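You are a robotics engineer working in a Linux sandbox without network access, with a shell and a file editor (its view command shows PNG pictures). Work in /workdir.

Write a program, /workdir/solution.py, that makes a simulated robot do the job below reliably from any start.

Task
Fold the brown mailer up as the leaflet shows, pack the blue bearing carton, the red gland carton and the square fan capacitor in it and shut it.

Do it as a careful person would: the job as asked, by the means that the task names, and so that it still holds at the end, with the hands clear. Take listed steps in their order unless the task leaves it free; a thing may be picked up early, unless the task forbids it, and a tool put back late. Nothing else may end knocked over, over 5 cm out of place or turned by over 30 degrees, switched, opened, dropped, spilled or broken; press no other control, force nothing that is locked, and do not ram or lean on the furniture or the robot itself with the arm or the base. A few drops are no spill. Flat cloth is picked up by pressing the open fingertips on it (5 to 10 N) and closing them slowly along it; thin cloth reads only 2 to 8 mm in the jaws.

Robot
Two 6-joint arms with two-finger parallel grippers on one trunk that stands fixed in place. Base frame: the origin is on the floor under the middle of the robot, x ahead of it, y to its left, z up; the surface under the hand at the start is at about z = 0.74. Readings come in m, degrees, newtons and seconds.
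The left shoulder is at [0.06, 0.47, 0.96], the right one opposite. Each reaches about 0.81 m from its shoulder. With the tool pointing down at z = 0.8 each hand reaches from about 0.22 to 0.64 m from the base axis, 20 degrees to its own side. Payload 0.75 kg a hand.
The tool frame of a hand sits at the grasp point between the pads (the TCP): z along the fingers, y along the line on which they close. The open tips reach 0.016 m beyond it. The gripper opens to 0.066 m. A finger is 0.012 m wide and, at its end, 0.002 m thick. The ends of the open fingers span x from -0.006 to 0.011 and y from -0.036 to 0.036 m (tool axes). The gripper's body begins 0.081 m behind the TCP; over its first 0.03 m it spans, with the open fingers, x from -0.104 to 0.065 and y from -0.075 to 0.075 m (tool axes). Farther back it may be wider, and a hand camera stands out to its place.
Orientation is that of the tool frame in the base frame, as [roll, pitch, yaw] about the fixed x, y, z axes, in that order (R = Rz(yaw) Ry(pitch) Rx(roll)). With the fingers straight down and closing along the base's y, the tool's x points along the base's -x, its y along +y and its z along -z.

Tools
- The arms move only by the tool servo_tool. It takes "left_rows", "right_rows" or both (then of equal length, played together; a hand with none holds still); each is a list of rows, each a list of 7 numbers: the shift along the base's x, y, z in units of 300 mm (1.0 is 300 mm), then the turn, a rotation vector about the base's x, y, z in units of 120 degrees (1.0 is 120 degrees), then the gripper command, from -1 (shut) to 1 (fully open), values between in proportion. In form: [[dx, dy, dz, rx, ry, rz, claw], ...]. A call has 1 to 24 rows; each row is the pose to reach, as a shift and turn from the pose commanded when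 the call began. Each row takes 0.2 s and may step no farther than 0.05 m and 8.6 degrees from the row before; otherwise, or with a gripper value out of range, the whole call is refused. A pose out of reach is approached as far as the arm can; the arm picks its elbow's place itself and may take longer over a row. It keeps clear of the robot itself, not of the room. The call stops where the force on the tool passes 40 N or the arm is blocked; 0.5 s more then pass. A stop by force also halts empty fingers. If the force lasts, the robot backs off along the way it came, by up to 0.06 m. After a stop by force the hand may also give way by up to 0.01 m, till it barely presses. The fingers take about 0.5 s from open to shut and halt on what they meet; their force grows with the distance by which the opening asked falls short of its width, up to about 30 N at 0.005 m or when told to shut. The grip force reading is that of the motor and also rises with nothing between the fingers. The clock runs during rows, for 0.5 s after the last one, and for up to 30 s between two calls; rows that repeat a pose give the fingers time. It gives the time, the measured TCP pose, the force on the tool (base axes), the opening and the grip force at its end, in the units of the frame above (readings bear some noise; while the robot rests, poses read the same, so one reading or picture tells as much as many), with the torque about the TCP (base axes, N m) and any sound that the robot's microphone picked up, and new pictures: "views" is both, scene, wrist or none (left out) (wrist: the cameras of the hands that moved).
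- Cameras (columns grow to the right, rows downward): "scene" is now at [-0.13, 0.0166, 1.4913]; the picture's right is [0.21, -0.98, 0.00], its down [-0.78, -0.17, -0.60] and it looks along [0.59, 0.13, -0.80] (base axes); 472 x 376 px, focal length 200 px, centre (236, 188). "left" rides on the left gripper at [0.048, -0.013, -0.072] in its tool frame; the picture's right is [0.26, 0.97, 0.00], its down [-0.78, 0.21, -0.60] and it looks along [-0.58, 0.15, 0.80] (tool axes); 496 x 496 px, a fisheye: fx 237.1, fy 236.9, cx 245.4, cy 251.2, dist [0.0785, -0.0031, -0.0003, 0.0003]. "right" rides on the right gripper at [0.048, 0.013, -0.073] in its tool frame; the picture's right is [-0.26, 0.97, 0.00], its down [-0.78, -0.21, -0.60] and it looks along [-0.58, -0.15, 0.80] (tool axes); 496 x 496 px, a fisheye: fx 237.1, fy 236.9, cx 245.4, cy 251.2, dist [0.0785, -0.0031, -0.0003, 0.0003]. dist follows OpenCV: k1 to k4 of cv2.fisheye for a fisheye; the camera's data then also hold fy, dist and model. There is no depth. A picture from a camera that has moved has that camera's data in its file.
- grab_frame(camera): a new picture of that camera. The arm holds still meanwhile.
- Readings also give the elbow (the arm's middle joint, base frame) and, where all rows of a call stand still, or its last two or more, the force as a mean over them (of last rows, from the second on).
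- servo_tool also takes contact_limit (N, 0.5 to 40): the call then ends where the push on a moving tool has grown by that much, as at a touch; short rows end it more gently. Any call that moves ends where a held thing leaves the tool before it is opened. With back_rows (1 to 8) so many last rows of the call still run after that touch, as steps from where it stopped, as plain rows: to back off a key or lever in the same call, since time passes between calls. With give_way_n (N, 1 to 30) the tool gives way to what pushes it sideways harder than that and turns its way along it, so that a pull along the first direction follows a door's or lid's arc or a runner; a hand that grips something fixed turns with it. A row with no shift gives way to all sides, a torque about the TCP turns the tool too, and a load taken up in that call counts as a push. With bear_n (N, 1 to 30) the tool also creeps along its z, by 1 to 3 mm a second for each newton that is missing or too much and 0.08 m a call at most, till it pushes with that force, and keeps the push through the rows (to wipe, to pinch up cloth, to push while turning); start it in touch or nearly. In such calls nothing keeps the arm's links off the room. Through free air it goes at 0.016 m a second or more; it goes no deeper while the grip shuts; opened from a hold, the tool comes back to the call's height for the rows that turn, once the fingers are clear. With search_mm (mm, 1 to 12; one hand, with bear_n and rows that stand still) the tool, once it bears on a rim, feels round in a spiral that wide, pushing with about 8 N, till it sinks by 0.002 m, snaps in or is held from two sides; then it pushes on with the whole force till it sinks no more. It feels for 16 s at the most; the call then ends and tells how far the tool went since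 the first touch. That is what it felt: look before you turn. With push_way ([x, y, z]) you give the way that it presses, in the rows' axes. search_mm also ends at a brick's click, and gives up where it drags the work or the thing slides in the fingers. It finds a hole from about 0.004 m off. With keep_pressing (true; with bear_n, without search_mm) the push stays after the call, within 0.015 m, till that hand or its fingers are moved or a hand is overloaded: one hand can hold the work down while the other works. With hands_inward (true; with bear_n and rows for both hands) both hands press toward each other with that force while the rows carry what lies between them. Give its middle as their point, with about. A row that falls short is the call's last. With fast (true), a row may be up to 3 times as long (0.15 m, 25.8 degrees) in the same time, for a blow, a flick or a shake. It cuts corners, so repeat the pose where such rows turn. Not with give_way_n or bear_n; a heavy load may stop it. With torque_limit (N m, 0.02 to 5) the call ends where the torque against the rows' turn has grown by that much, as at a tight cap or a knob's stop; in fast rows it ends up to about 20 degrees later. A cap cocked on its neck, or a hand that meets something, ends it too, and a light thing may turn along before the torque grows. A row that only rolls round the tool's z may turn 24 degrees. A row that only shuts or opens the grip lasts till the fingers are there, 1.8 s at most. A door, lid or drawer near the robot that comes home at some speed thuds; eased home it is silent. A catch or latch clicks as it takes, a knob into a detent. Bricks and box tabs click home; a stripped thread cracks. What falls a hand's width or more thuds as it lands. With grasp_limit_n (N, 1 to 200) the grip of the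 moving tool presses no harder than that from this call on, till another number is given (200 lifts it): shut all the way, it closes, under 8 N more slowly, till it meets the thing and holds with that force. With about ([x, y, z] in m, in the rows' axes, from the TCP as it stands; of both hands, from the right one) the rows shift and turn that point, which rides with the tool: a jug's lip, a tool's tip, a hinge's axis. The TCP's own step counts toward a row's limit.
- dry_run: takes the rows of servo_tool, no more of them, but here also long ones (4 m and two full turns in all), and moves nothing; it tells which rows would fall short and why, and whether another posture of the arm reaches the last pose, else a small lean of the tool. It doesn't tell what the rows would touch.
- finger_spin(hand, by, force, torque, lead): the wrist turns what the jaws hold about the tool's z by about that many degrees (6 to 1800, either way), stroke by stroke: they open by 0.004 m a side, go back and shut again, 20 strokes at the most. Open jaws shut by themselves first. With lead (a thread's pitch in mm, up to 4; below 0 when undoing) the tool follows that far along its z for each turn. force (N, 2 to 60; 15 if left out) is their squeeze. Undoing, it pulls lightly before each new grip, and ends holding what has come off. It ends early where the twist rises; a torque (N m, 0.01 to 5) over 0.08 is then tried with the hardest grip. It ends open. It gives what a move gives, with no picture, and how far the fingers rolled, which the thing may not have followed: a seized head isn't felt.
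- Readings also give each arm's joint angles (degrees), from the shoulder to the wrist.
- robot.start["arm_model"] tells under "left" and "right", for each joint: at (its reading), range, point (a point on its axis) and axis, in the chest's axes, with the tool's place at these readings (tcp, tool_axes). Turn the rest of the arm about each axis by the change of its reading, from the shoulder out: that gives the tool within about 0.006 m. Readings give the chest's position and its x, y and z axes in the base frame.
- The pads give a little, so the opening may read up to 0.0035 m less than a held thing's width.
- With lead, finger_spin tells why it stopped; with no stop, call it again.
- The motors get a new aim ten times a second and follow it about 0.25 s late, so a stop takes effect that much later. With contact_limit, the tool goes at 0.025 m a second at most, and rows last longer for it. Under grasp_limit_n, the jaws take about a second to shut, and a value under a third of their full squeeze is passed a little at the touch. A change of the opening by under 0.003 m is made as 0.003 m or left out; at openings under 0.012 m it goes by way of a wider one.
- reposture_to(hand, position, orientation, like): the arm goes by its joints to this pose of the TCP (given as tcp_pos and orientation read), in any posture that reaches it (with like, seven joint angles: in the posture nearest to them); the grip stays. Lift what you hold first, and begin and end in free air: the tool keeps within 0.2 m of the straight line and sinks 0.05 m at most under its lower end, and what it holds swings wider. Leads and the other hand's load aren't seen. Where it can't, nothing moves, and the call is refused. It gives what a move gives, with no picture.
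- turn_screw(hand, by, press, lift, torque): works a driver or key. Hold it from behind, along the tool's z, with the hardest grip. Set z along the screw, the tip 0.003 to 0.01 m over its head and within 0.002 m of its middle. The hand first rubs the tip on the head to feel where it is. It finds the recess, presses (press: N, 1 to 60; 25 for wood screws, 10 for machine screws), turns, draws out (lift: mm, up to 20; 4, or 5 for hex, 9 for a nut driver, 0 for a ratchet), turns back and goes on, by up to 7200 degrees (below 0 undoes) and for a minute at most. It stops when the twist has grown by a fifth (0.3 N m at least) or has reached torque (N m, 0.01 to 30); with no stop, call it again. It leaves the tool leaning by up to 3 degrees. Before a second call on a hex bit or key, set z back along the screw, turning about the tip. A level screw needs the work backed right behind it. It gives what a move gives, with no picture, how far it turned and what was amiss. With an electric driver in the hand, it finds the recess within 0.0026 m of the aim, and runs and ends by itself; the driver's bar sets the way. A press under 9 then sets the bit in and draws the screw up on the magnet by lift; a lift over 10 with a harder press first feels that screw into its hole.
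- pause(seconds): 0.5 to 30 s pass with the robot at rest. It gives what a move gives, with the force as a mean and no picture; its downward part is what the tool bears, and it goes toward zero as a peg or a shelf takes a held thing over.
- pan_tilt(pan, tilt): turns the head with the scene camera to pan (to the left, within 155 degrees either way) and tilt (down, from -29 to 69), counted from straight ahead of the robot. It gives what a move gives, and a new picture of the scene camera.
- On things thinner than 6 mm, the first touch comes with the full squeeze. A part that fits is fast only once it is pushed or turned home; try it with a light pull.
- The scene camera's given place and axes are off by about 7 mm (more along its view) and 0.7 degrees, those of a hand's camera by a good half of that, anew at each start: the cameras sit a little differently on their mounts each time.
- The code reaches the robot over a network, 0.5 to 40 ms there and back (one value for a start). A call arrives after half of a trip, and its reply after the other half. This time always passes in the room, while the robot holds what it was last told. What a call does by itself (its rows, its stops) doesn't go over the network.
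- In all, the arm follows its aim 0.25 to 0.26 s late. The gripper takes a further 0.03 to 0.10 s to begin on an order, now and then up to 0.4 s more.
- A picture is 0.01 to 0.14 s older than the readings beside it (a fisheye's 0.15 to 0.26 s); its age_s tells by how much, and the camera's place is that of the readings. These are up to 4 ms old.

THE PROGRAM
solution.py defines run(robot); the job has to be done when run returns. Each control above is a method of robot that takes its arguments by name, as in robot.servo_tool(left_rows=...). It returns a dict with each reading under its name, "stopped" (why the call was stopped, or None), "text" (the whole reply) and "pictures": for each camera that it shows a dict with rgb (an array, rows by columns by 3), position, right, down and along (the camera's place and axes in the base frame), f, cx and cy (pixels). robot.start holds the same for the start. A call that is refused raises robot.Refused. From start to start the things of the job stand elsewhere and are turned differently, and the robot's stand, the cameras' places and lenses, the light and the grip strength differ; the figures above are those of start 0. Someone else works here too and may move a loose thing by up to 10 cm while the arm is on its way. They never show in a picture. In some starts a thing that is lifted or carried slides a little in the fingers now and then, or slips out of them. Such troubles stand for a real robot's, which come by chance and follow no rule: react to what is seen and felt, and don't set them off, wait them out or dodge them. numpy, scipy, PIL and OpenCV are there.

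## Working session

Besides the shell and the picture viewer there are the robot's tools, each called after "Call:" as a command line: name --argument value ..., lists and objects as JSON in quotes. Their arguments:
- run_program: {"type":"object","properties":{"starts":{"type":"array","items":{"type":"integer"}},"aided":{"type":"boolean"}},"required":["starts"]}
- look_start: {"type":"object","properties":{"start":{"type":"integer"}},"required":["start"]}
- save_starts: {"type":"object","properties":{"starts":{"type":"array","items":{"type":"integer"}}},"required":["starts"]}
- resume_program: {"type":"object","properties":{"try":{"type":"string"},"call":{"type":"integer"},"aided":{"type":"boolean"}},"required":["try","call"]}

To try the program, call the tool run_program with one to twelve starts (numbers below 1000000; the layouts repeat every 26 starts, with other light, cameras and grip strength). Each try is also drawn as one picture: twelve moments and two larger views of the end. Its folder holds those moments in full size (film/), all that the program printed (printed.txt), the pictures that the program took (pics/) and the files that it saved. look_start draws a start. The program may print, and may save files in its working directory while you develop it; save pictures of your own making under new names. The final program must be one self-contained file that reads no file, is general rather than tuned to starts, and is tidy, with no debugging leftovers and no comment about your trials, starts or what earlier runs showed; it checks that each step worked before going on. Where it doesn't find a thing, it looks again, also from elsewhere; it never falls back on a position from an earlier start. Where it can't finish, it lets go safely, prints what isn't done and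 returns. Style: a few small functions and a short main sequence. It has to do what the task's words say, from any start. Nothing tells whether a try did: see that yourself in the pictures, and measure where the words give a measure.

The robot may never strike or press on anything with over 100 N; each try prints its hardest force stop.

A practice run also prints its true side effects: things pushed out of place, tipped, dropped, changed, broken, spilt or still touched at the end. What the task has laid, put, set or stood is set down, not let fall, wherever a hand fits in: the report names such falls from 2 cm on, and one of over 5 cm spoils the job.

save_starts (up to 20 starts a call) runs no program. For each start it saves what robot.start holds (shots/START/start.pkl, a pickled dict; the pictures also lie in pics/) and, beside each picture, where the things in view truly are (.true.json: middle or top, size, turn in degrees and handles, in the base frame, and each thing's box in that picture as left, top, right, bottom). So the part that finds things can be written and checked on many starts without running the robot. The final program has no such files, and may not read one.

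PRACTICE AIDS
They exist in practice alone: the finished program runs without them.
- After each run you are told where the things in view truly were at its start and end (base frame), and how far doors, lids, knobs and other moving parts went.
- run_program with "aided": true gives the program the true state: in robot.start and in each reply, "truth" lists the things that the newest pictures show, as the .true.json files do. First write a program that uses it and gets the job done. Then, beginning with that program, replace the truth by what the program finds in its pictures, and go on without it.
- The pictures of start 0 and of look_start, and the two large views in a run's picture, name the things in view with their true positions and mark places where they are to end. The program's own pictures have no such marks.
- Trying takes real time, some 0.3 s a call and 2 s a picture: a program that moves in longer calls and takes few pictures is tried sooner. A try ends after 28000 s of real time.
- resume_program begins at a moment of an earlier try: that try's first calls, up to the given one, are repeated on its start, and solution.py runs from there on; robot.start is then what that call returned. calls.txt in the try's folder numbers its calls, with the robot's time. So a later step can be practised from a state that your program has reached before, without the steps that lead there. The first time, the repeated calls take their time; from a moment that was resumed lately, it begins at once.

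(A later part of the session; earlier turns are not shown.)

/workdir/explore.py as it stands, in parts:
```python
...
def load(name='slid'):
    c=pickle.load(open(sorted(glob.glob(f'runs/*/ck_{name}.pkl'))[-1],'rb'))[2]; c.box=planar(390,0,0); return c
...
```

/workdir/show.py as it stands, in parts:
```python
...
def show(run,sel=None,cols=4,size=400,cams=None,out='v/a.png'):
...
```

Call:
run_program --starts '[0,12,7]' --aided true

```text
start 0: the program ran to its end; ended at 496 s after 373 calls; force stops 0; side effects: none; picture: runs/046_start0/film.png
truly, at the start (base frame, m): brown mailer middle [0.3, 0.111, 0.741], turned -76.0 degrees; blue bearing carton middle [0.286, 0.407, 0.748], turned 1.0 degrees; brown mailer inside top [0.304, 0.112, 0.743], turned -76.0 degrees; red gland carton middle [0.512, 0.418, 0.749], turned -34.0 degrees; square fan capacitor middle [0.392, -0.282, 0.748], turned 19.0 degrees; brown mailer left lid wing middle [0.442, 0.261, 0.741], turned to 0.0 degrees (shut 90.0, open 0.0); brown mailer left back ear middle [0.354, 0.249, 0.741], turned to 0.0 degrees (shut 90.0, open 0.0); brown mailer left inner wall middle [0.251, 0.304, 0.741], turned to 0.0 degrees (shut 90.0, open 0.0); brown mailer left wall top middle [0.259, 0.271, 0.741], turned to 0.0 degrees (shut 90.0, open 0.0); brown mailer left outer wall middle [0.268, 0.237, 0.741], turned to -0.0 degrees (shut 90.0, open 0.0); brown mailer right front ear middle [0.246, -0.026, 0.741], turned to -0.0 degrees (shut 90.0, open 0.0); brown mailer right outer wall middle [0.332, -0.015, 0.741], turned to -0.0 degrees (shut 90.0, open 0.0); brown mailer lid middle [0.469, 0.154, 0.741], turned to -0.0 degrees (shut 90.0, open 0.0); brown mailer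 right wall top middle [0.341, -0.049, 0.741], turned to 0.0 degrees (shut 90.0, open 0.0); brown mailer back wall middle [0.386, 0.133, 0.741], turned to -0.0 degrees (shut 90.0, open 0.0); brown mailer right inner wall middle [0.349, -0.082, 0.741], turned to 0.0 degrees (shut 90.0, open 0.0)
truly, at the end (base frame, m): brown mailer middle [0.394, -0.003, 0.741], turned -89.0 degrees; blue bearing carton middle [0.286, 0.407, 0.748], turned 1.0 degrees; brown mailer inside top [0.398, -0.003, 0.743], turned -89.0 degrees; red gland carton middle [0.512, 0.418, 0.749], turned -34.0 degrees; square fan capacitor middle [0.397, -0.444, 0.748], turned 17.0 degrees; brown mailer right lid wing middle [0.482, -0.112, 0.856], turned to 0.6 degrees (shut 90.0, open 0.0); brown mailer left inner wall middle [0.392, 0.117, 0.817], turned to 67.3 degrees (shut 90.0, open 0.0); brown mailer left wall top middle [0.392, 0.138, 0.792], turned to 18.5 degrees (shut 90.0, open 0.0); brown mailer left lid wing middle [0.478, 0.109, 0.856], turned to 0.9 degrees (shut 90.0, open 0.0); brown mailer left front ear middle [0.345, 0.1, 0.778], turned to 67.9 degrees (shut 90.0, open 0.0); brown mailer right back ear middle [0.459, -0.122, 0.771], turned to 2.1 degrees (shut 90.0, open 0.0); brown mailer left outer wall middle [0.392, 0.116, 0.765], turned to 49.0 degrees (shut 90.0, open 0.0); brown mailer left back ear middle [0.432, 0.094, 0.777], turned to 87.4 degrees (shut 90.0, open 0.0); brown mailer lid middle [0.48, -0.002, 0.856], turned to -0.2 degrees (shut 90.0, open 0.0); brown mailer tuck flap middle [0.501, -0.001, 0.936], turned to -0.0 degrees (shut 90.0, open 0.0); brown mailer front wall middle [0.325, -0.004, 0.77], turned to 66.4 degrees (shut 90.0, open 0.0)
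truly, parts that move: brown mailer left lid wing turns from 90 (shut) to 0 (open) degrees: 0 at the start, 0 to 1.1 on the way, 0.9 at the end; brown mailer left back ear turns from 90 (shut) to 0 (open) degrees: 0 at the start, -33.8 to 170.1 on the way, 87.4 at the end; brown mailer left inner wall turns from 90 (shut) to 0 (open) degrees: 0 at the start, 0 to 113.4 on the way, 67.3 at the end; brown mailer left wall top turns from 90 (shut) to 0 (open) degrees: 0 at the start, -1.1 to 38.8 on the way, 18.5 at the end; brown mailer left outer wall turns from 90 (shut) to 0 (open) degrees: -0 at the start, -0.5 to 90.4 on the way, 49 at the end; brown mailer right front ear turns from 90 (shut) to 0 (open) degrees: -0 at the start, -38 to 34.8 on the way, -7.4 at the end; brown mailer right outer wall turns from 90 (shut) to 0 (open) degrees: -0 at the start, -0.3 to 3.1 on the way, 0 at the end; brown mailer lid turns from 90 (shut) to 0 (open) degrees: -0 at the start, -0.2 to -0 on the way, -0.2 at the end
ft hand): the held thing left the tool; the commanded pose is now the measured one']
   !! 463.4 ['stopped in row 4 (left hand): the held thing left the tool; the commanded pose is now the measured one']
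pinch 26.7
shut L [-9.1 86.8 47.2] 26.7 R [ 50.2 -89.1  47.7] 2.3 box=([0.396, -0.002, 0.741], 0.0, 0) Ltop=27.2 Linner=110.2 Louter=89.3 RbackE=3.5 LfrontE=89.2 LbackE=89.5 back=88.3
rock2 L [-7.8 86.8 55.7] 24.4 R [ 51.3 -89.7  47.9] 2.3 box=([0.397, -0.001, 0.744], 0.0, 1) Ltop=25.3 Linner=111.1 RbackE=3.1 Louter=89.4 LfrontE=89.2 LbackE=89.5 Router=1.4 back=88.4
rock8 L [-8.4 88.  57.9] 22.6 R [ 51.3 -89.6  48. ] 2.3 box=([0.397, -0.001, 0.744], 0.0, 2) Ltop=24.5 Linner=111.6 RbackE=3.2 Louter=89.4 LfrontE=89.2 LbackE=89.5 Router=1.6 back=88.4
rock0 L [-6.7 88.1 60.1] 22.0 R [ 51.3 -89.8  47.9] 2.3 box=([0.398, -0.001, 0.745], 0.0, 2) Ltop=24.4 Linner=111.9 RbackE=2.7 Louter=89.4 LfrontE=89.2 LbackE=89.5 Router=2.0 back=88.5
rock-7 L [-6.6 87.  60.9] 22.6 R [ 51.6 -90.1  47.9] 2.3 box=([0.398, -0.001, 0.745], 0.0, 2) Ltop=23.9 Linner=111.8 RbackE=2.7 Louter=90.4 LfrontE=91.4 LbackE=90.0 Router=2.0 back=88.5
rock4 L [-6.7 89.1 58. ] 19.4 R [ 51.4 -90.7  47.8] 2.3 box=([0.398, -0.002, 0.742], 0.0, 0) Ltop=23.2 Linner=112.1 RbackE=2.7 Louter=89.4 LfrontE=89.3 LbackE=89.5 back=88.5
rock11 L [-7.8 89.9 59.3] 18.3 R [ 51.4 -90.6  47.8] 2.3 box=([0.397, -0.003, 0.742], 0.0, 0) Ltop=22.4 Linner=112.1 RbackE=2.9 Louter=89.4 LfrontE=89.3 LbackE=89.5 back=88.5
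rock-2 L [-6.3 88.9 59.9] 17.7 R [ 51.7 -91.2  47.7] 2.3 box=([0.399, -0.003, 0.742], 0.0, 0) Ltop=21.5 Linner=112.3 RbackE=2.6 Louter=90.3 LfrontE=91.2 LbackE=89.8 back=88.5
rock-10 L [-6.3 88.7 60.8] 18.3 R [ 51.8 -91.2  47.7] 2.3 box=([0.399, -0.003, 0.741], 0.0, 0) Ltop=21.0 Linner=112.6 RbackE=2.6 Louter=90.4 LfrontE=91.4 LbackE=90.0 back=88.5 front=66.3
rock14 L [-5.2 90.8 64.3] 12.5 R [ 52.8 -92.2  47.9] 2.3 box=([0.4, -0.004, 0.741], 0.0, 0) Ltop=18.0 RbackE=2.6 Linner=113.4 Louter=90.4 LfrontE=91.2 LbackE=90.1 back=88.5
rock-13 L [-3.7 89.3 68.3] 8.7 R [ 53.8 -93.4  47.7] 2.3 box=([0.401, -0.005, 0.741], 0.0, 0) Ltop=18.1 RbackE=2.7 Linner=113.0 Louter=90.4 LfrontE=91.4 LbackE=90.6 back=88.6
   !! 490.7 ['stopped in row 6 (left hand): the held thing left the tool; the commanded pose is now the measured one']
Stopped because the tabs of the left side would not click in. Not done: fold the mailer, pack the blue bearing carton, pack the red gland carton, pack the square fan capacitor, shut the mailer

start 12: the program ran to its end; ended at 600 s after 424 calls; force stops 0; side effects: none; picture: runs/046_start12/film.png
truly, at the start (base frame, m): brown mailer middle [0.346, -0.017, 0.741], turned -84.0 degrees; blue bearing carton middle [0.673, 0.179, 0.748], turned -92.0 degrees; brown mailer inside top [0.35, -0.017, 0.743], turned -84.0 degrees; red gland carton middle [0.477, 0.211, 0.749], turned 100.0 degrees; square fan capacitor middle [0.595, -0.32, 0.748], turned 16.0 degrees; brown mailer right outer wall middle [0.358, -0.146, 0.741], turned to -0.0 degrees (shut 90.0, open 0.0); brown mailer right front ear middle [0.271, -0.145, 0.741], turned to -0.0 degrees (shut 90.0, open 0.0); brown mailer right wall top middle [0.362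, -0.181, 0.741], turned to 0.0 degrees (shut 90.0, open 0.0); brown mailer right inner wall middle [0.365, -0.215, 0.741], turned to 0.0 degrees (shut 90.0, open 0.0); brown mailer right back ear middle [0.443, -0.128, 0.741], turned to 0.0 degrees (shut 90.0, open 0.0); brown mailer front wall middle [0.258, -0.026, 0.741], turned to -0.0 degrees (shut 90.0, open 0.0); brown mailer back wall middle [0.433, -0.009, 0.741], turned to -0.0 degrees (shut 90.0, open 0.0); brown mailer left outer wall middle [0.333, 0.112, 0.741], turned to -0.0 degrees (shut 90.0, open 0.0); brown mailer left wall top middle [0.33, 0.147, 0.741], turned to 0.0 degrees (shut 90.0, open 0.0); brown mailer left inner wall middle [0.326, 0.181, 0.741], turned to 0.0 degrees (shut 90.0, open 0.0); brown mailer right lid wing middle [0.53, -0.11, 0.741], turned to 0.0 degrees (shut 90.0, open 0.0)
truly, at the end (base frame, m): brown mailer middle [0.378, -0.006, 0.741], turned -86.0 degrees; blue bearing carton middle [0.498, 0.372, 0.748], turned -92.0 degrees; brown mailer inside top [0.382, -0.006, 0.743], turned -86.0 degrees; red gland carton middle [0.393, 0.445, 0.749], turned 100.0 degrees; square fan capacitor middle [0.392, -0.434, 0.748], turned 19.0 degrees; brown mailer right lid wing middle [0.469, -0.111, 0.856], turned to 1.5 degrees (shut 90.0, open 0.0); brown mailer left inner wall middle [0.37, 0.109, 0.816], turned to 68.1 degrees (shut 90.0, open 0.0); brown mailer left wall top middle [0.369, 0.133, 0.794], turned to 24.1 degrees (shut 90.0, open 0.0); brown mailer left front ear middle [0.325, 0.095, 0.778], turned to 70.0 degrees (shut 90.0, open 0.0); brown mailer left lid wing middle [0.456, 0.109, 0.856], turned to 0.2 degrees (shut 90.0, open 0.0); brown mailer right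 back ear middle [0.45, -0.122, 0.77], turned to -3.3 degrees (shut 90.0, open 0.0); brown mailer left outer wall middle [0.37, 0.112, 0.766], turned to 51.0 degrees (shut 90.0, open 0.0); brown mailer left back ear middle [0.411, 0.093, 0.777], turned to 86.6 degrees (shut 90.0, open 0.0); brown mailer lid middle [0.463, -0.001, 0.856], turned to -0.1 degrees (shut 90.0, open 0.0); brown mailer tuck flap middle [0.484, 0.001, 0.936], turned to -0.0 degrees (shut 90.0, open 0.0); brown mailer front wall middle [0.309, -0.01, 0.77], turned to 67.6 degrees (shut 90.0, open 0.0)
truly, parts that move: brown mailer right outer wall turns from 90 (shut) to 0 (open) degrees: -0 at the start, -0.2 to 1.3 on the way, 0 at the end; brown mailer right front ear turns from 90 (shut) to 0 (open) degrees: -0 at the start, -38.4 to 43.1 on the way, -8.5 at the end; brown mailer right wall top turns from 90 (shut) to 0 (open) degrees: 0 at the start, -0.2 to 3.3 on the way, -0.2 at the end; brown mailer right inner wall turns from 90 (shut) to 0 (open) degrees: 0 at the start, 0 to 41.3 on the way, 15.1 at the end; brown mailer right back ear turns from 90 (shut) to 0 (open) degrees: 0 at the start, -33.8 to 45.6 on the way, -3.3 at the end; brown mailer front wall turns from 90 (shut) to 0 (open) degrees: -0 at the start, -0.1 to 150.8 on the way, 67.6 at the end; brown mailer back wall turns from 90 (shut) to 0 (open) degrees: -0 at the start, -0 to 149.4 on the way, 76.8 at the end; brown mailer left outer wall turns from 90 (shut) to 0 (open) degrees: -0 at the start, -0.3 to 90.7 on the way, 51 at the end
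box=([0.379, 0.004, 0.741], 2.0, 0) RbackE=-3.2 Rwing=1.5 back=87.2 Rinner=15.1 RfrontE=-8.4 Linner=17.4 LfrontE=64.9
MARK leftears call 381 t 549.9
   !! 567.5 ['stopped in row 5 (left hand): the held thing left the tool; the commanded pose is now the measured one']
pinch 28.7
shut L [-10.3  85.1  46.1] 28.7 R [ 59.4 -84.9  46.6] 1.8 box=([0.38, 0.002, 0.741], 2.0, 0) Ltop=27.1 Linner=109.4 Louter=89.3 RbackE=-3.2 LfrontE=89.2 LbackE=89.4 Rwing=1.4 back=87.2 front=67.0
rock2 L [-8.4 84.4 53.9] 25.5 R [ 61.5 -87.1  46.9] 1.8 box=([0.382, 0.001, 0.743], 2.0, 1) Ltop=24.9 Linner=111.1 RbackE=-3.2 Louter=89.4 LfrontE=89.2 Rwing=1.4 Router=1.1 back=87.3 front=67.2
rock8 L [-8.2 86.  56. ] 22.7 R [ 61.6 -87.3  46.9] 1.8 box=([0.383, 0.001, 0.743], 2.0, 1) Ltop=23.3 Linner=112.0 RbackE=-3.2 Louter=89.4 LfrontE=89.3 Rwing=1.4 Router=1.1 back=87.3 front=67.2
rock0 L [-7.3 85.8 58.5] 21.7 R [ 61.6 -87.5  46.9] 1.8 box=([0.383, 0.001, 0.743], 2.0, 1) Ltop=23.7 Linner=111.7 RbackE=-3.2 Louter=89.6 LfrontE=89.7 Rwing=1.4 Router=1.3 back=87.3 front=67.2
rock-7 L [-7.  85.1 59.2] 22.7 R [ 61.8 -87.7  46.6] 1.8 box=([0.383, 0.001, 0.743], 1.0, 1) Ltop=23.0 Linner=110.8 RbackE=-3.2 Louter=90.5 LfrontE=91.9 Rwing=1.4 Router=1.3 back=87.3 front=67.4
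rock4 L [-6.8 87.3 57.8] 18.2 R [ 62.2 -88.2  46.5] 1.8 box=([0.384, 0.0, 0.741], 2.0, 0) Ltop=21.6 Linner=113.2 RbackE=-3.2 Louter=89.5 LfrontE=89.3 Rwing=1.4 back=87.3
rock11 L [-7.5 88.5 59. ] 16.8 R [ 62.1 -88.1  46.5] 1.8 box=([0.383, 0.0, 0.741], 2.0, 0) Ltop=20.8 RbackE=-3.2 Linner=113.3 Louter=89.5 LfrontE=89.3 Rwing=1.4 back=87.3
rock-2 L [-7.5 87.7 61. ] 17.1 R [ 61.6 -87.6  46.4] 1.8 box=([0.383, 0.0, 0.741], 2.0, 0) Ltop=21.7 RbackE=-3.2 Linner=111.2 Louter=90.4 LfrontE=91.6 Rwing=1.4 back=87.4
rock-10 L [-7.  87.  62.3] 17.5 R [ 62.1 -88.1  46.4] 1.8 box=([0.384, 0.0, 0.741], 1.0, 0) Ltop=21.6 RbackE=-3.2 Linner=111.2 Louter=90.6 LfrontE=92.1 Rwing=1.4 back=87.2 front=67.4
rock14 L [-5.4 88.8 65. ] 11.2 R [ 64.  -90.   46.5] 1.8 box=([0.385, -0.002, 0.741], 1.0, 0) Ltop=15.9 RbackE=-3.2 Linner=115.0 Louter=90.7 LfrontE=91.8 Rwing=1.4 back=87.2
rock-13 L [-5.6 87.1 68.1] 10.1 R [ 63.9 -89.9  46.5] 1.8 box=([0.385, -0.002, 0.741], 2.0, 0) Ltop=18.9 RbackE=-3.2 Linner=112.1 Louter=90.5 LfrontE=91.9 Rwing=1.4 back=87.3 front=67.6
Stopped because the tabs of the left side would not click in. Not done: fold the mailer, pack the blue bearing carton, pack the red gland carton, pack the square fan capacitor, shut the mailer

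start 7: the program ran to its end; ended at 541 s after 394 calls; force stops 0; side effects: none; picture: runs/046_start7/film.png
truly, at the start (base frame, m): brown mailer middle [0.309, 0.089, 0.741], turned -80.0 degrees; blue bearing carton middle [0.272, 0.487, 0.748], turned 62.0 degrees; brown mailer inside top [0.313, 0.09, 0.743], turned -80.0 degrees; red gland carton middle [0.478, 0.32, 0.749], turned -165.0 degrees; square fan capacitor middle [0.406, -0.389, 0.748], turned 164.0 degrees; brown mailer right wall top middle [0.338, -0.073, 0.741], turned to 0.0 degrees (shut 90.0, open 0.0); brown mailer right outer wall middle [0.332, -0.039, 0.741], turned to -0.0 degrees (shut 90.0, open 0.0); brown mailer right inner wall middle [0.344, -0.107, 0.741], turned to 0.0 degrees (shut 90.0, open 0.0); brown mailer right back ear middle [0.415, -0.013, 0.741], turned to 0.0 degrees (shut 90.0, open 0.0); brown mailer right front ear middle [0.245, -0.044, 0.741], turned to -0.0 degrees (shut 90.0, open 0.0); brown mailer right lid wing middle [0.5, 0.012, 0.741], turned to 0.0 degrees (shut 90.0, open 0.0); brown mailer back wall middle [0.396, 0.105, 0.741], turned to -0.0 degrees (shut 90.0, open 0.0); brown mailer front wall middle [0.222, 0.074, 0.741], turned to 0.0 degrees (shut 90.0, open 0.0); brown mailer lid middle [0.481, 0.12, 0.741], turned to -0.0 degrees (shut 90.0, open 0.0); brown mailer left inner wall middle [0.274, 0.285, 0.741], turned to 0.0 degrees (shut 90.0, open 0.0); brown mailer left back ear middle [0.373, 0.223, 0.741], turned to 0.0 degrees (shut 90.0, open 0.0)
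truly, at the end (base frame, m): brown mailer middle [0.381, -0.015, 0.741], turned -89.0 degrees; blue bearing carton middle [0.272, 0.487, 0.748], turned 62.0 degrees; brown mailer inside top [0.385, -0.015, 0.743], turned -89.0 degrees; red gland carton middle [0.396, 0.44, 0.749], turned -165.0 degrees; square fan capacitor middle [0.392, -0.448, 0.748], turned 164.0 degrees; brown mailer right lid wing middle [0.468, -0.123, 0.856], turned to 0.1 degrees (shut 90.0, open 0.0); brown mailer right back ear middle [0.449, -0.134, 0.77], turned to -3.8 degrees (shut 90.0, open 0.0); brown mailer lid middle [0.466, -0.013, 0.856], turned to -0.1 degrees (shut 90.0, open 0.0); brown mailer tuck flap middle [0.486, -0.013, 0.936], turned to -0.0 degrees (shut 90.0, open 0.0); brown mailer right inner wall middle [0.385, -0.213, 0.751], turned to 16.7 degrees (shut 90.0, open 0.0); brown mailer right wall top middle [0.385, -0.18, 0.742], turned to 0.0 degrees (shut 90.0, open 0.0); brown mailer right outer wall middle [0.384, -0.145, 0.742], turned to 0.3 degrees (shut 90.0, open 0.0); brown mailer right front ear middle [0.31, -0.136, 0.767], turned to -8.1 degrees (shut 90.0, open 0.0); brown mailer back wall middle [0.445, -0.014, 0.772], turned to 76.2 degrees (shut 90.0, open 0.0); brown mailer left inner wall middle [0.377, 0.183, 0.751], turned to 17.2 degrees (shut 90.0, open 0.0); brown mailer left lid wing middle [0.463, 0.097, 0.856], turned to 0.2 degrees (shut 90.0, open 0.0)
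truly, parts that move: brown mailer right wall top turns from 90 (shut) to 0 (open) degrees: 0 at the start, -0.4 to 1.5 on the way, 0 at the end; brown mailer right outer wall turns from 90 (shut) to 0 (open) degrees: -0 at the start, -0.1 to 1 on the way, 0.3 at the end; brown mailer right inner wall turns from 90 (shut) to 0 (open) degrees: 0 at the start, 0 to 42.8 on the way, 16.7 at the end; brown mailer right back ear turns from 90 (shut) to 0 (open) degrees: 0 at the start, -34.2 to 45.5 on the way, -3.8 at the end; brown mailer right front ear turns from 90 (shut) to 0 (open) degrees: -0 at the start, -38.3 to 44.4 on the way, -8.1 at the end; brown mailer right lid wing turns from 90 (shut) to 0 (open) degrees: 0 at the start, 0 to 0.1 on the way, 0.1 at the end; brown mailer back wall turns from 90 (shut) to 0 (open) degrees: -0 at the start, -0.2 to 102.2 on the way, 76.2 at the end; brown mailer front wall turns from 90 (shut) to 0 (open) degrees: 0 at the start, 0 to 150.6 on the way, 62.5 at the end
] [-79.3 136.   33.3] [-5.0, -14.3, 18.2]
MARK frontpried call 299 t 392.6
look l r n 380 moved 1.9 [389.8  -5.3   0.4] err [3.8 1.7 0.4] Rinner=20/16.7 LbackE=0/-4.2 RbackE=0/-3.9
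pinch 1.9 1.9
over L [-19.6 101.1  26.8] 2.9 R [ -20.2 -103.1   25.3] 2.6 box=([0.39, -0.01, 0.741], -1.0, 0) LfrontE=-38.7 RfrontE=-38.3 Linner=17.3 Rinner=16.7 RbackE=-4.0 LbackE=-4.3 front=150.6
look l r n 259 moved 3.8 [391.7  -7.5  -0.2] err [ 2.7  3.5 -0.2] Rinner=20/16.7 LbackE=0/-4.3 RbackE=0/-4.0
free L [-59.8 158.3  94.3] 25.9 R [ -58.3 -157.4   91.9] 25.9 box=([0.389, -0.011, 0.741], 0.0, 0) RfrontE=-8.0 LfrontE=-8.9 Rinner=16.7 Linner=17.3 RbackE=-4.0 LbackE=-4.3
MARK walls call 324 t 435.7
look l r n 392 moved 0.8 [392.1  -8.   -0.4] err [ 3.1  3.  -0.4] Rinner=20/16.7 RbackE=0/-4.0
pinch 1.9
look l n 258 moved 3.3 [391.4 -11.2  -0.3] err [ 3.4  1.8 -0.3] Rinner=20/16.7 RbackE=0/-4.1 LfrontE=-0/-9.0
swept L [41.6 58.8 35.3] 0.0 R [ 57.1 -83.8  46.5] 1.9 box=([0.386, -0.014, 0.741], 0.0, 0) LbackE=169.5 RbackE=-4.1 back=87.4 LfrontE=-9.0
pinch L [-56.2  62.2  23.7] 0.0 R [ 56.2 -84.5  46.1] 2.2 box=([0.381, -0.017, 0.741], 3.0, 0) LfrontE=152.5 RbackE=-3.7 LbackE=87.2 front=66.4 back=86.8
look l n 233 moved 6.8 [387.4 -13.8   1. ] err [4.4 1.2 0. ] Rinner=20/16.7 RbackE=0/-3.7 LfrontE=0/86.5
ears L [-50.1 204.8 132.1] 49.6 R [ 57.6 -83.   46.4] 1.9 box=([0.383, -0.015, 0.741], 1.0, 0) RbackE=-3.7 back=87.3 Rinner=16.7 RfrontE=-8.1 Linner=17.3 LfrontE=86.5
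pinch L [-57.3  61.7  25.4] 0.0 R [ 57.3 -83.4  46.3] 1.9 box=([0.381, -0.017, 0.741], 2.0, 0) LfrontE=160.9 RbackE=-3.7 front=62.8 LbackE=87.2 back=86.9
look l n 247 moved 2.2 [385.3 -13.6   1.1] err [3.3 1.4 0.1] Rinner=20/16.7 RbackE=0/-3.7 LfrontE=0/94.2
ears L [-58.5 202.  131.9] 50.2 R [ 58.5 -83.4  46.3] 1.9 box=([0.382, -0.015, 0.741], 1.0, 0) RbackE=-3.7 back=86.9 Rinner=16.7 RfrontE=-8.1 Linner=17.2 LfrontE=94.2
pinch L [-57.3  62.1  24.7] 0.0 R [ 58.6 -83.7  46.3] 1.9 box=([0.38, -0.017, 0.741], 2.0, 0) LfrontE=161.8 RbackE=-3.8 front=62.8 LbackE=87.1 back=86.7
look l n 269 moved 0.8 [384.6 -13.4   1.2] err [3.6 1.6 0.2] Rinner=20/16.7 RbackE=0/-3.8 LfrontE=0/97.3
ears L [-59.  200.8 132.2] 49.6 R [ 58.4 -83.5  46.3] 1.9 box=([0.381, -0.015, 0.741], 1.0, 0) RbackE=-3.8 back=86.9 Rinner=16.7 RfrontE=-8.1 Linner=17.2 LfrontE=97.3
Stopped because the left ears would not fold in. Not done: fold the mailer, pack the blue bearing carton, pack the red gland carton, pack the square fan capacitor, shut the mailer
```

```bash
cd /workdir && for s in 0 12; do echo == $s; grep -n "" runs/046_start$s/printed.txt | sed -n '/MARK frontpried/,/MARK leftears/p' | cut -c1-250; done; python3 - <<'E'
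import pickle,glob
for s in (0,12,7):
    for f in sorted(glob.glob(f'runs/046_start{s}/snap_*.pkl'))[:12]:
        T=pickle.load(open(f,'rb'))[3]; a=pickle.load(open(f,'rb'))[4]; print(f[5:],T.get('front'),T.get('back'),round(a.get('front',0)),round(a.get('back',0)),T.get('LfrontE'))
E
```

```text
== 0
50:MARK frontpried call 266 t 352.9
51:look l r n 300 moved 6.8 [389.6   3.3  -0.4] err [1.6 5.3 0.6] Linner=20/15.8 Rinner=20/15.9 LbackE=-8/-3.8 RbackE=-11/-5.3
52:pinch 11.6 4.9
53:over L [-16.4 108.   22.9] 6.1 R [-18.3 -98.4  34.2] 2.9 box=([0.393, 0.016, 0.741], 2.0, 0) RfrontE=-38.0 LfrontE=-47.9 Rinner=15.8 LbackE=-3.9 Linner=15.8 RbackE=-5.3 front=151.7
54:look l r n 288 moved 12.9 [391.5  15.7  -0.7] err [0.5 4.7 0.3] Linner=20/15.8 Rinner=20/15.8 LbackE=-8/-3.9 RbackE=-11/-5.3
55:free L [-60.5 145.8  93.8] 26.4 R [ -58.7 -170.7   89.4] 25.8 box=([0.391, 0.011, 0.741], -1.0, 0) LfrontE=-11.1 RfrontE=-7.3 Rinner=15.8 Linner=15.8 LbackE=-3.9 RbackE=-5.3 front=81.4
56:MARK walls call 293 t 393.9
57:look l r n 347 moved 0.8 [392.   15.2  -0.7] err [1.  4.2 0.3] Linner=20/15.8 Rinner=20/15.8 RbackE=-11/-5.3 lid=25/-0.1
58:pinch 2.3
59:look l n 177 moved 10.0 [397.7  18.8   1.5] err [6.7 7.8 2.5] Linner=24/15.8 Rinner=20/15.8 RbackE=-11/-5.5 lid=25/-0.2
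60:swept L [41.2 55.2 35.2] 0.0 R [ 47.7 -91.7  47.9] 2.0 box=([0.391, 0.01, 0.742], -1.0, 0) LbackE=170.1 RbackE=-4.3 back=87.7 LfrontE=-11.2
61:pinch L [-64.1  70.1  15.8] 4.6 R [  60.5 -105.9   47.8] 3.2 box=([0.394, -0.011, 0.743], 6.0, 1) LfrontE=109.3 RbackE=12.7 LbackE=87.4 back=90.9 Linner=15.8 front=92.5
62:look l n 181 moved 17.5 [400.3   4.    3.1] err [ 8.3 -1.   3.1] Linner=24/15.8 Rinner=20/15.8 RbackE=-11/4.4 LfrontE=86/56.0 lid=25/-0.2
63:ears L [-57.6 217.3 130.9] 49.6 R [ 46.2 -82.6  48.1] 2.3 box=([0.392, 0.005, 0.741], 0.0, 0) RbackE=4.4 back=88.8 Rinner=15.8 RfrontE=-7.4 Linner=15.8 LfrontE=56.0 front=81.5
64:MARK leftears call 328 t 444.6
== 12
61:MARK frontpried call 316 t 447.3
62:look l r n 307 moved 9.9 [389.8  10.2  -0.4] err [ 7.8 -0.8 -0.4] Rinner=20/15.2 LbackE=1/-3.8 RbackE=0/-3.4
63:pinch 1.8 2.8
64:over L [-22.6 101.2  26.3] 2.4 R [ -20.1 -102.3   24.9] 2.4 box=([0.385, 0.01, 0.741], 0.0, 0) LfrontE=-38.3 RfrontE=-38.4 Linner=17.4 Rinner=15.2 RbackE=-3.4 LbackE=-3.9 front=150.8
65:look l r n 257 moved 1.9 [390.3   8.9  -0. ] err [ 6.3 -1.1 -0. ] Rinner=20/15.2 LbackE=1/-3.9 RbackE=0/-3.5
66:free L [-59.1 157.8  92.5] 25.9 R [ -57.4 -156.4   90.9] 25.9 box=([0.384, 0.01, 0.741], 0.0, 0) RfrontE=-8.2 LfrontE=-7.9 Rinner=15.2 Linner=17.4 RbackE=-3.5 LbackE=-3.9
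67:MARK walls call 342 t 493.1
68:look l r n 318 moved 1.2 [390.4   9.8  -0.2] err [ 6.4 -0.2 -0.2] Rinner=20/15.2 RbackE=0/-3.5
69:pinch 1.8
70:look l n 193 moved 5.0 [388.5   6.4   0.4] err [ 6.5 -1.6 -0.6] Rinner=20/15.1 RbackE=0/-3.5 LfrontE=0/-7.9
71:swept L [41.7 58.7 34.2] 0.0 R [ 58.2 -84.5  46.7] 1.8 box=([0.381, 0.007, 0.741], 1.0, 0) LbackE=168.1 RbackE=-3.5 back=87.3 LfrontE=-8.0
72:pinch L [-63.6  69.7  15.1] 5.6 R [ 70.4 -97.8  46.5] 3.2 box=([0.383, -0.015, 0.743], 8.0, 1) LfrontE=110.8 RbackE=2.5 LbackE=86.5 back=89.1 Linner=17.4 front=92.6
73:look l n 248 moved 7.7 [385.5   1.9   2. ] err [ 6.5 -1.1 -0. ] Rinner=20/15.1 RbackE=0/-3.2 LfrontE=86/64.9
74:ears L [-53.5 208.1 130.8] 50.0 R [ 59.  -83.6  46.6] 1.8 box=([0.379, 0.004, 0.741], 2.0, 0) RbackE=-3.2 Rwing=1.5 back=87.2 Rinner=15.1 RfrontE=-8.4 Linner=17.4 LfrontE=64.9
75:MARK leftears call 381 t 549.9
046_start0/snap_001_over.pkl None None 0 160 None
046_start0/snap_002_free.pkl None None 0 82 None
046_start0/snap_003_over.pkl 151.7 None 160 82 -47.9
046_start0/snap_004_free.pkl 81.4 None 83 82 -11.1
046_start0/snap_005_swept.pkl None 87.7 80 85 -11.2
046_start0/snap_006_pinch.pkl 92.5 90.9 80 85 109.3
046_start0/snap_007_ears.pkl 81.5 88.8 81 88 56.0
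046_start0/snap_008_shut.pkl None 88.3 81 88 89.2
046_start0/snap_009_rock2.pkl None 88.4 81 88 89.2
046_start0/snap_010_rock8.pkl None 88.4 81 88 89.2
046_start0/snap_011_rock0.pkl None 88.5 81 88 89.2
046_start0/snap_012_rock-7.pkl None 88.5 81 88 91.4
046_start12/snap_001_over.pkl None 149.4 0 160 None
046_start12/snap_002_free.pkl None None 0 74 None
046_start12/snap_003_over.pkl 150.8 None 160 74 -38.3
046_start12/snap_004_free.pkl None None 82 74 -7.9
046_start12/snap_005_swept.pkl None 87.3 80 86 -8.0
046_start12/snap_006_pinch.pkl 92.6 89.1 80 86 110.8
046_start12/snap_007_ears.pkl None 87.2 135 87 64.9
046_start12/snap_008_shut.pkl 67.0 87.2 135 87 89.2
046_start12/snap_009_rock2.pkl 67.2 87.3 135 87 89.2
046_start12/snap_010_rock8.pkl 67.2 87.3 135 87 89.3
046_start12/snap_011_rock0.pkl 67.2 87.3 135 87 89.7
046_start12/snap_012_rock-7.pkl 67.4 87.3 135 87 91.9
046_start7/snap_001_over.pkl None None 0 160 0.1
046_start7/snap_002_free.pkl None None 0 73 None
046_start7/snap_003_over.pkl 150.6 None 160 73 -38.7
046_start7/snap_004_free.pkl None None 80 73 -8.9
046_start7/snap_005_swept.pkl None 87.4 79 87 -9.0
046_start7/snap_006_pinch.pkl 66.4 86.8 79 87 152.5
046_start7/snap_007_ears.pkl None 87.3 81 87 86.5
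046_start7/snap_008_pinch.pkl 62.8 86.9 81 87 160.9
046_start7/snap_009_ears.pkl None 86.9 105 86 94.2
046_start7/snap_010_pinch.pkl 62.8 86.7 105 86 161.8
046_start7/snap_011_ears.pkl None 86.9 134 87 97.3
```

```bash
cd /workdir && python3 - <<'E'
import show,cv2,numpy as np
ims=[]
for s in (0,12,7):
    show.show(f'046_start{s}',[4,6,7],5,300,None,'v/t.png'); ims.append(cv2.imread('v/t.png'))
cv2.imwrite('v/a.png',np.vstack(ims))
E
```

```text
(no output)
```

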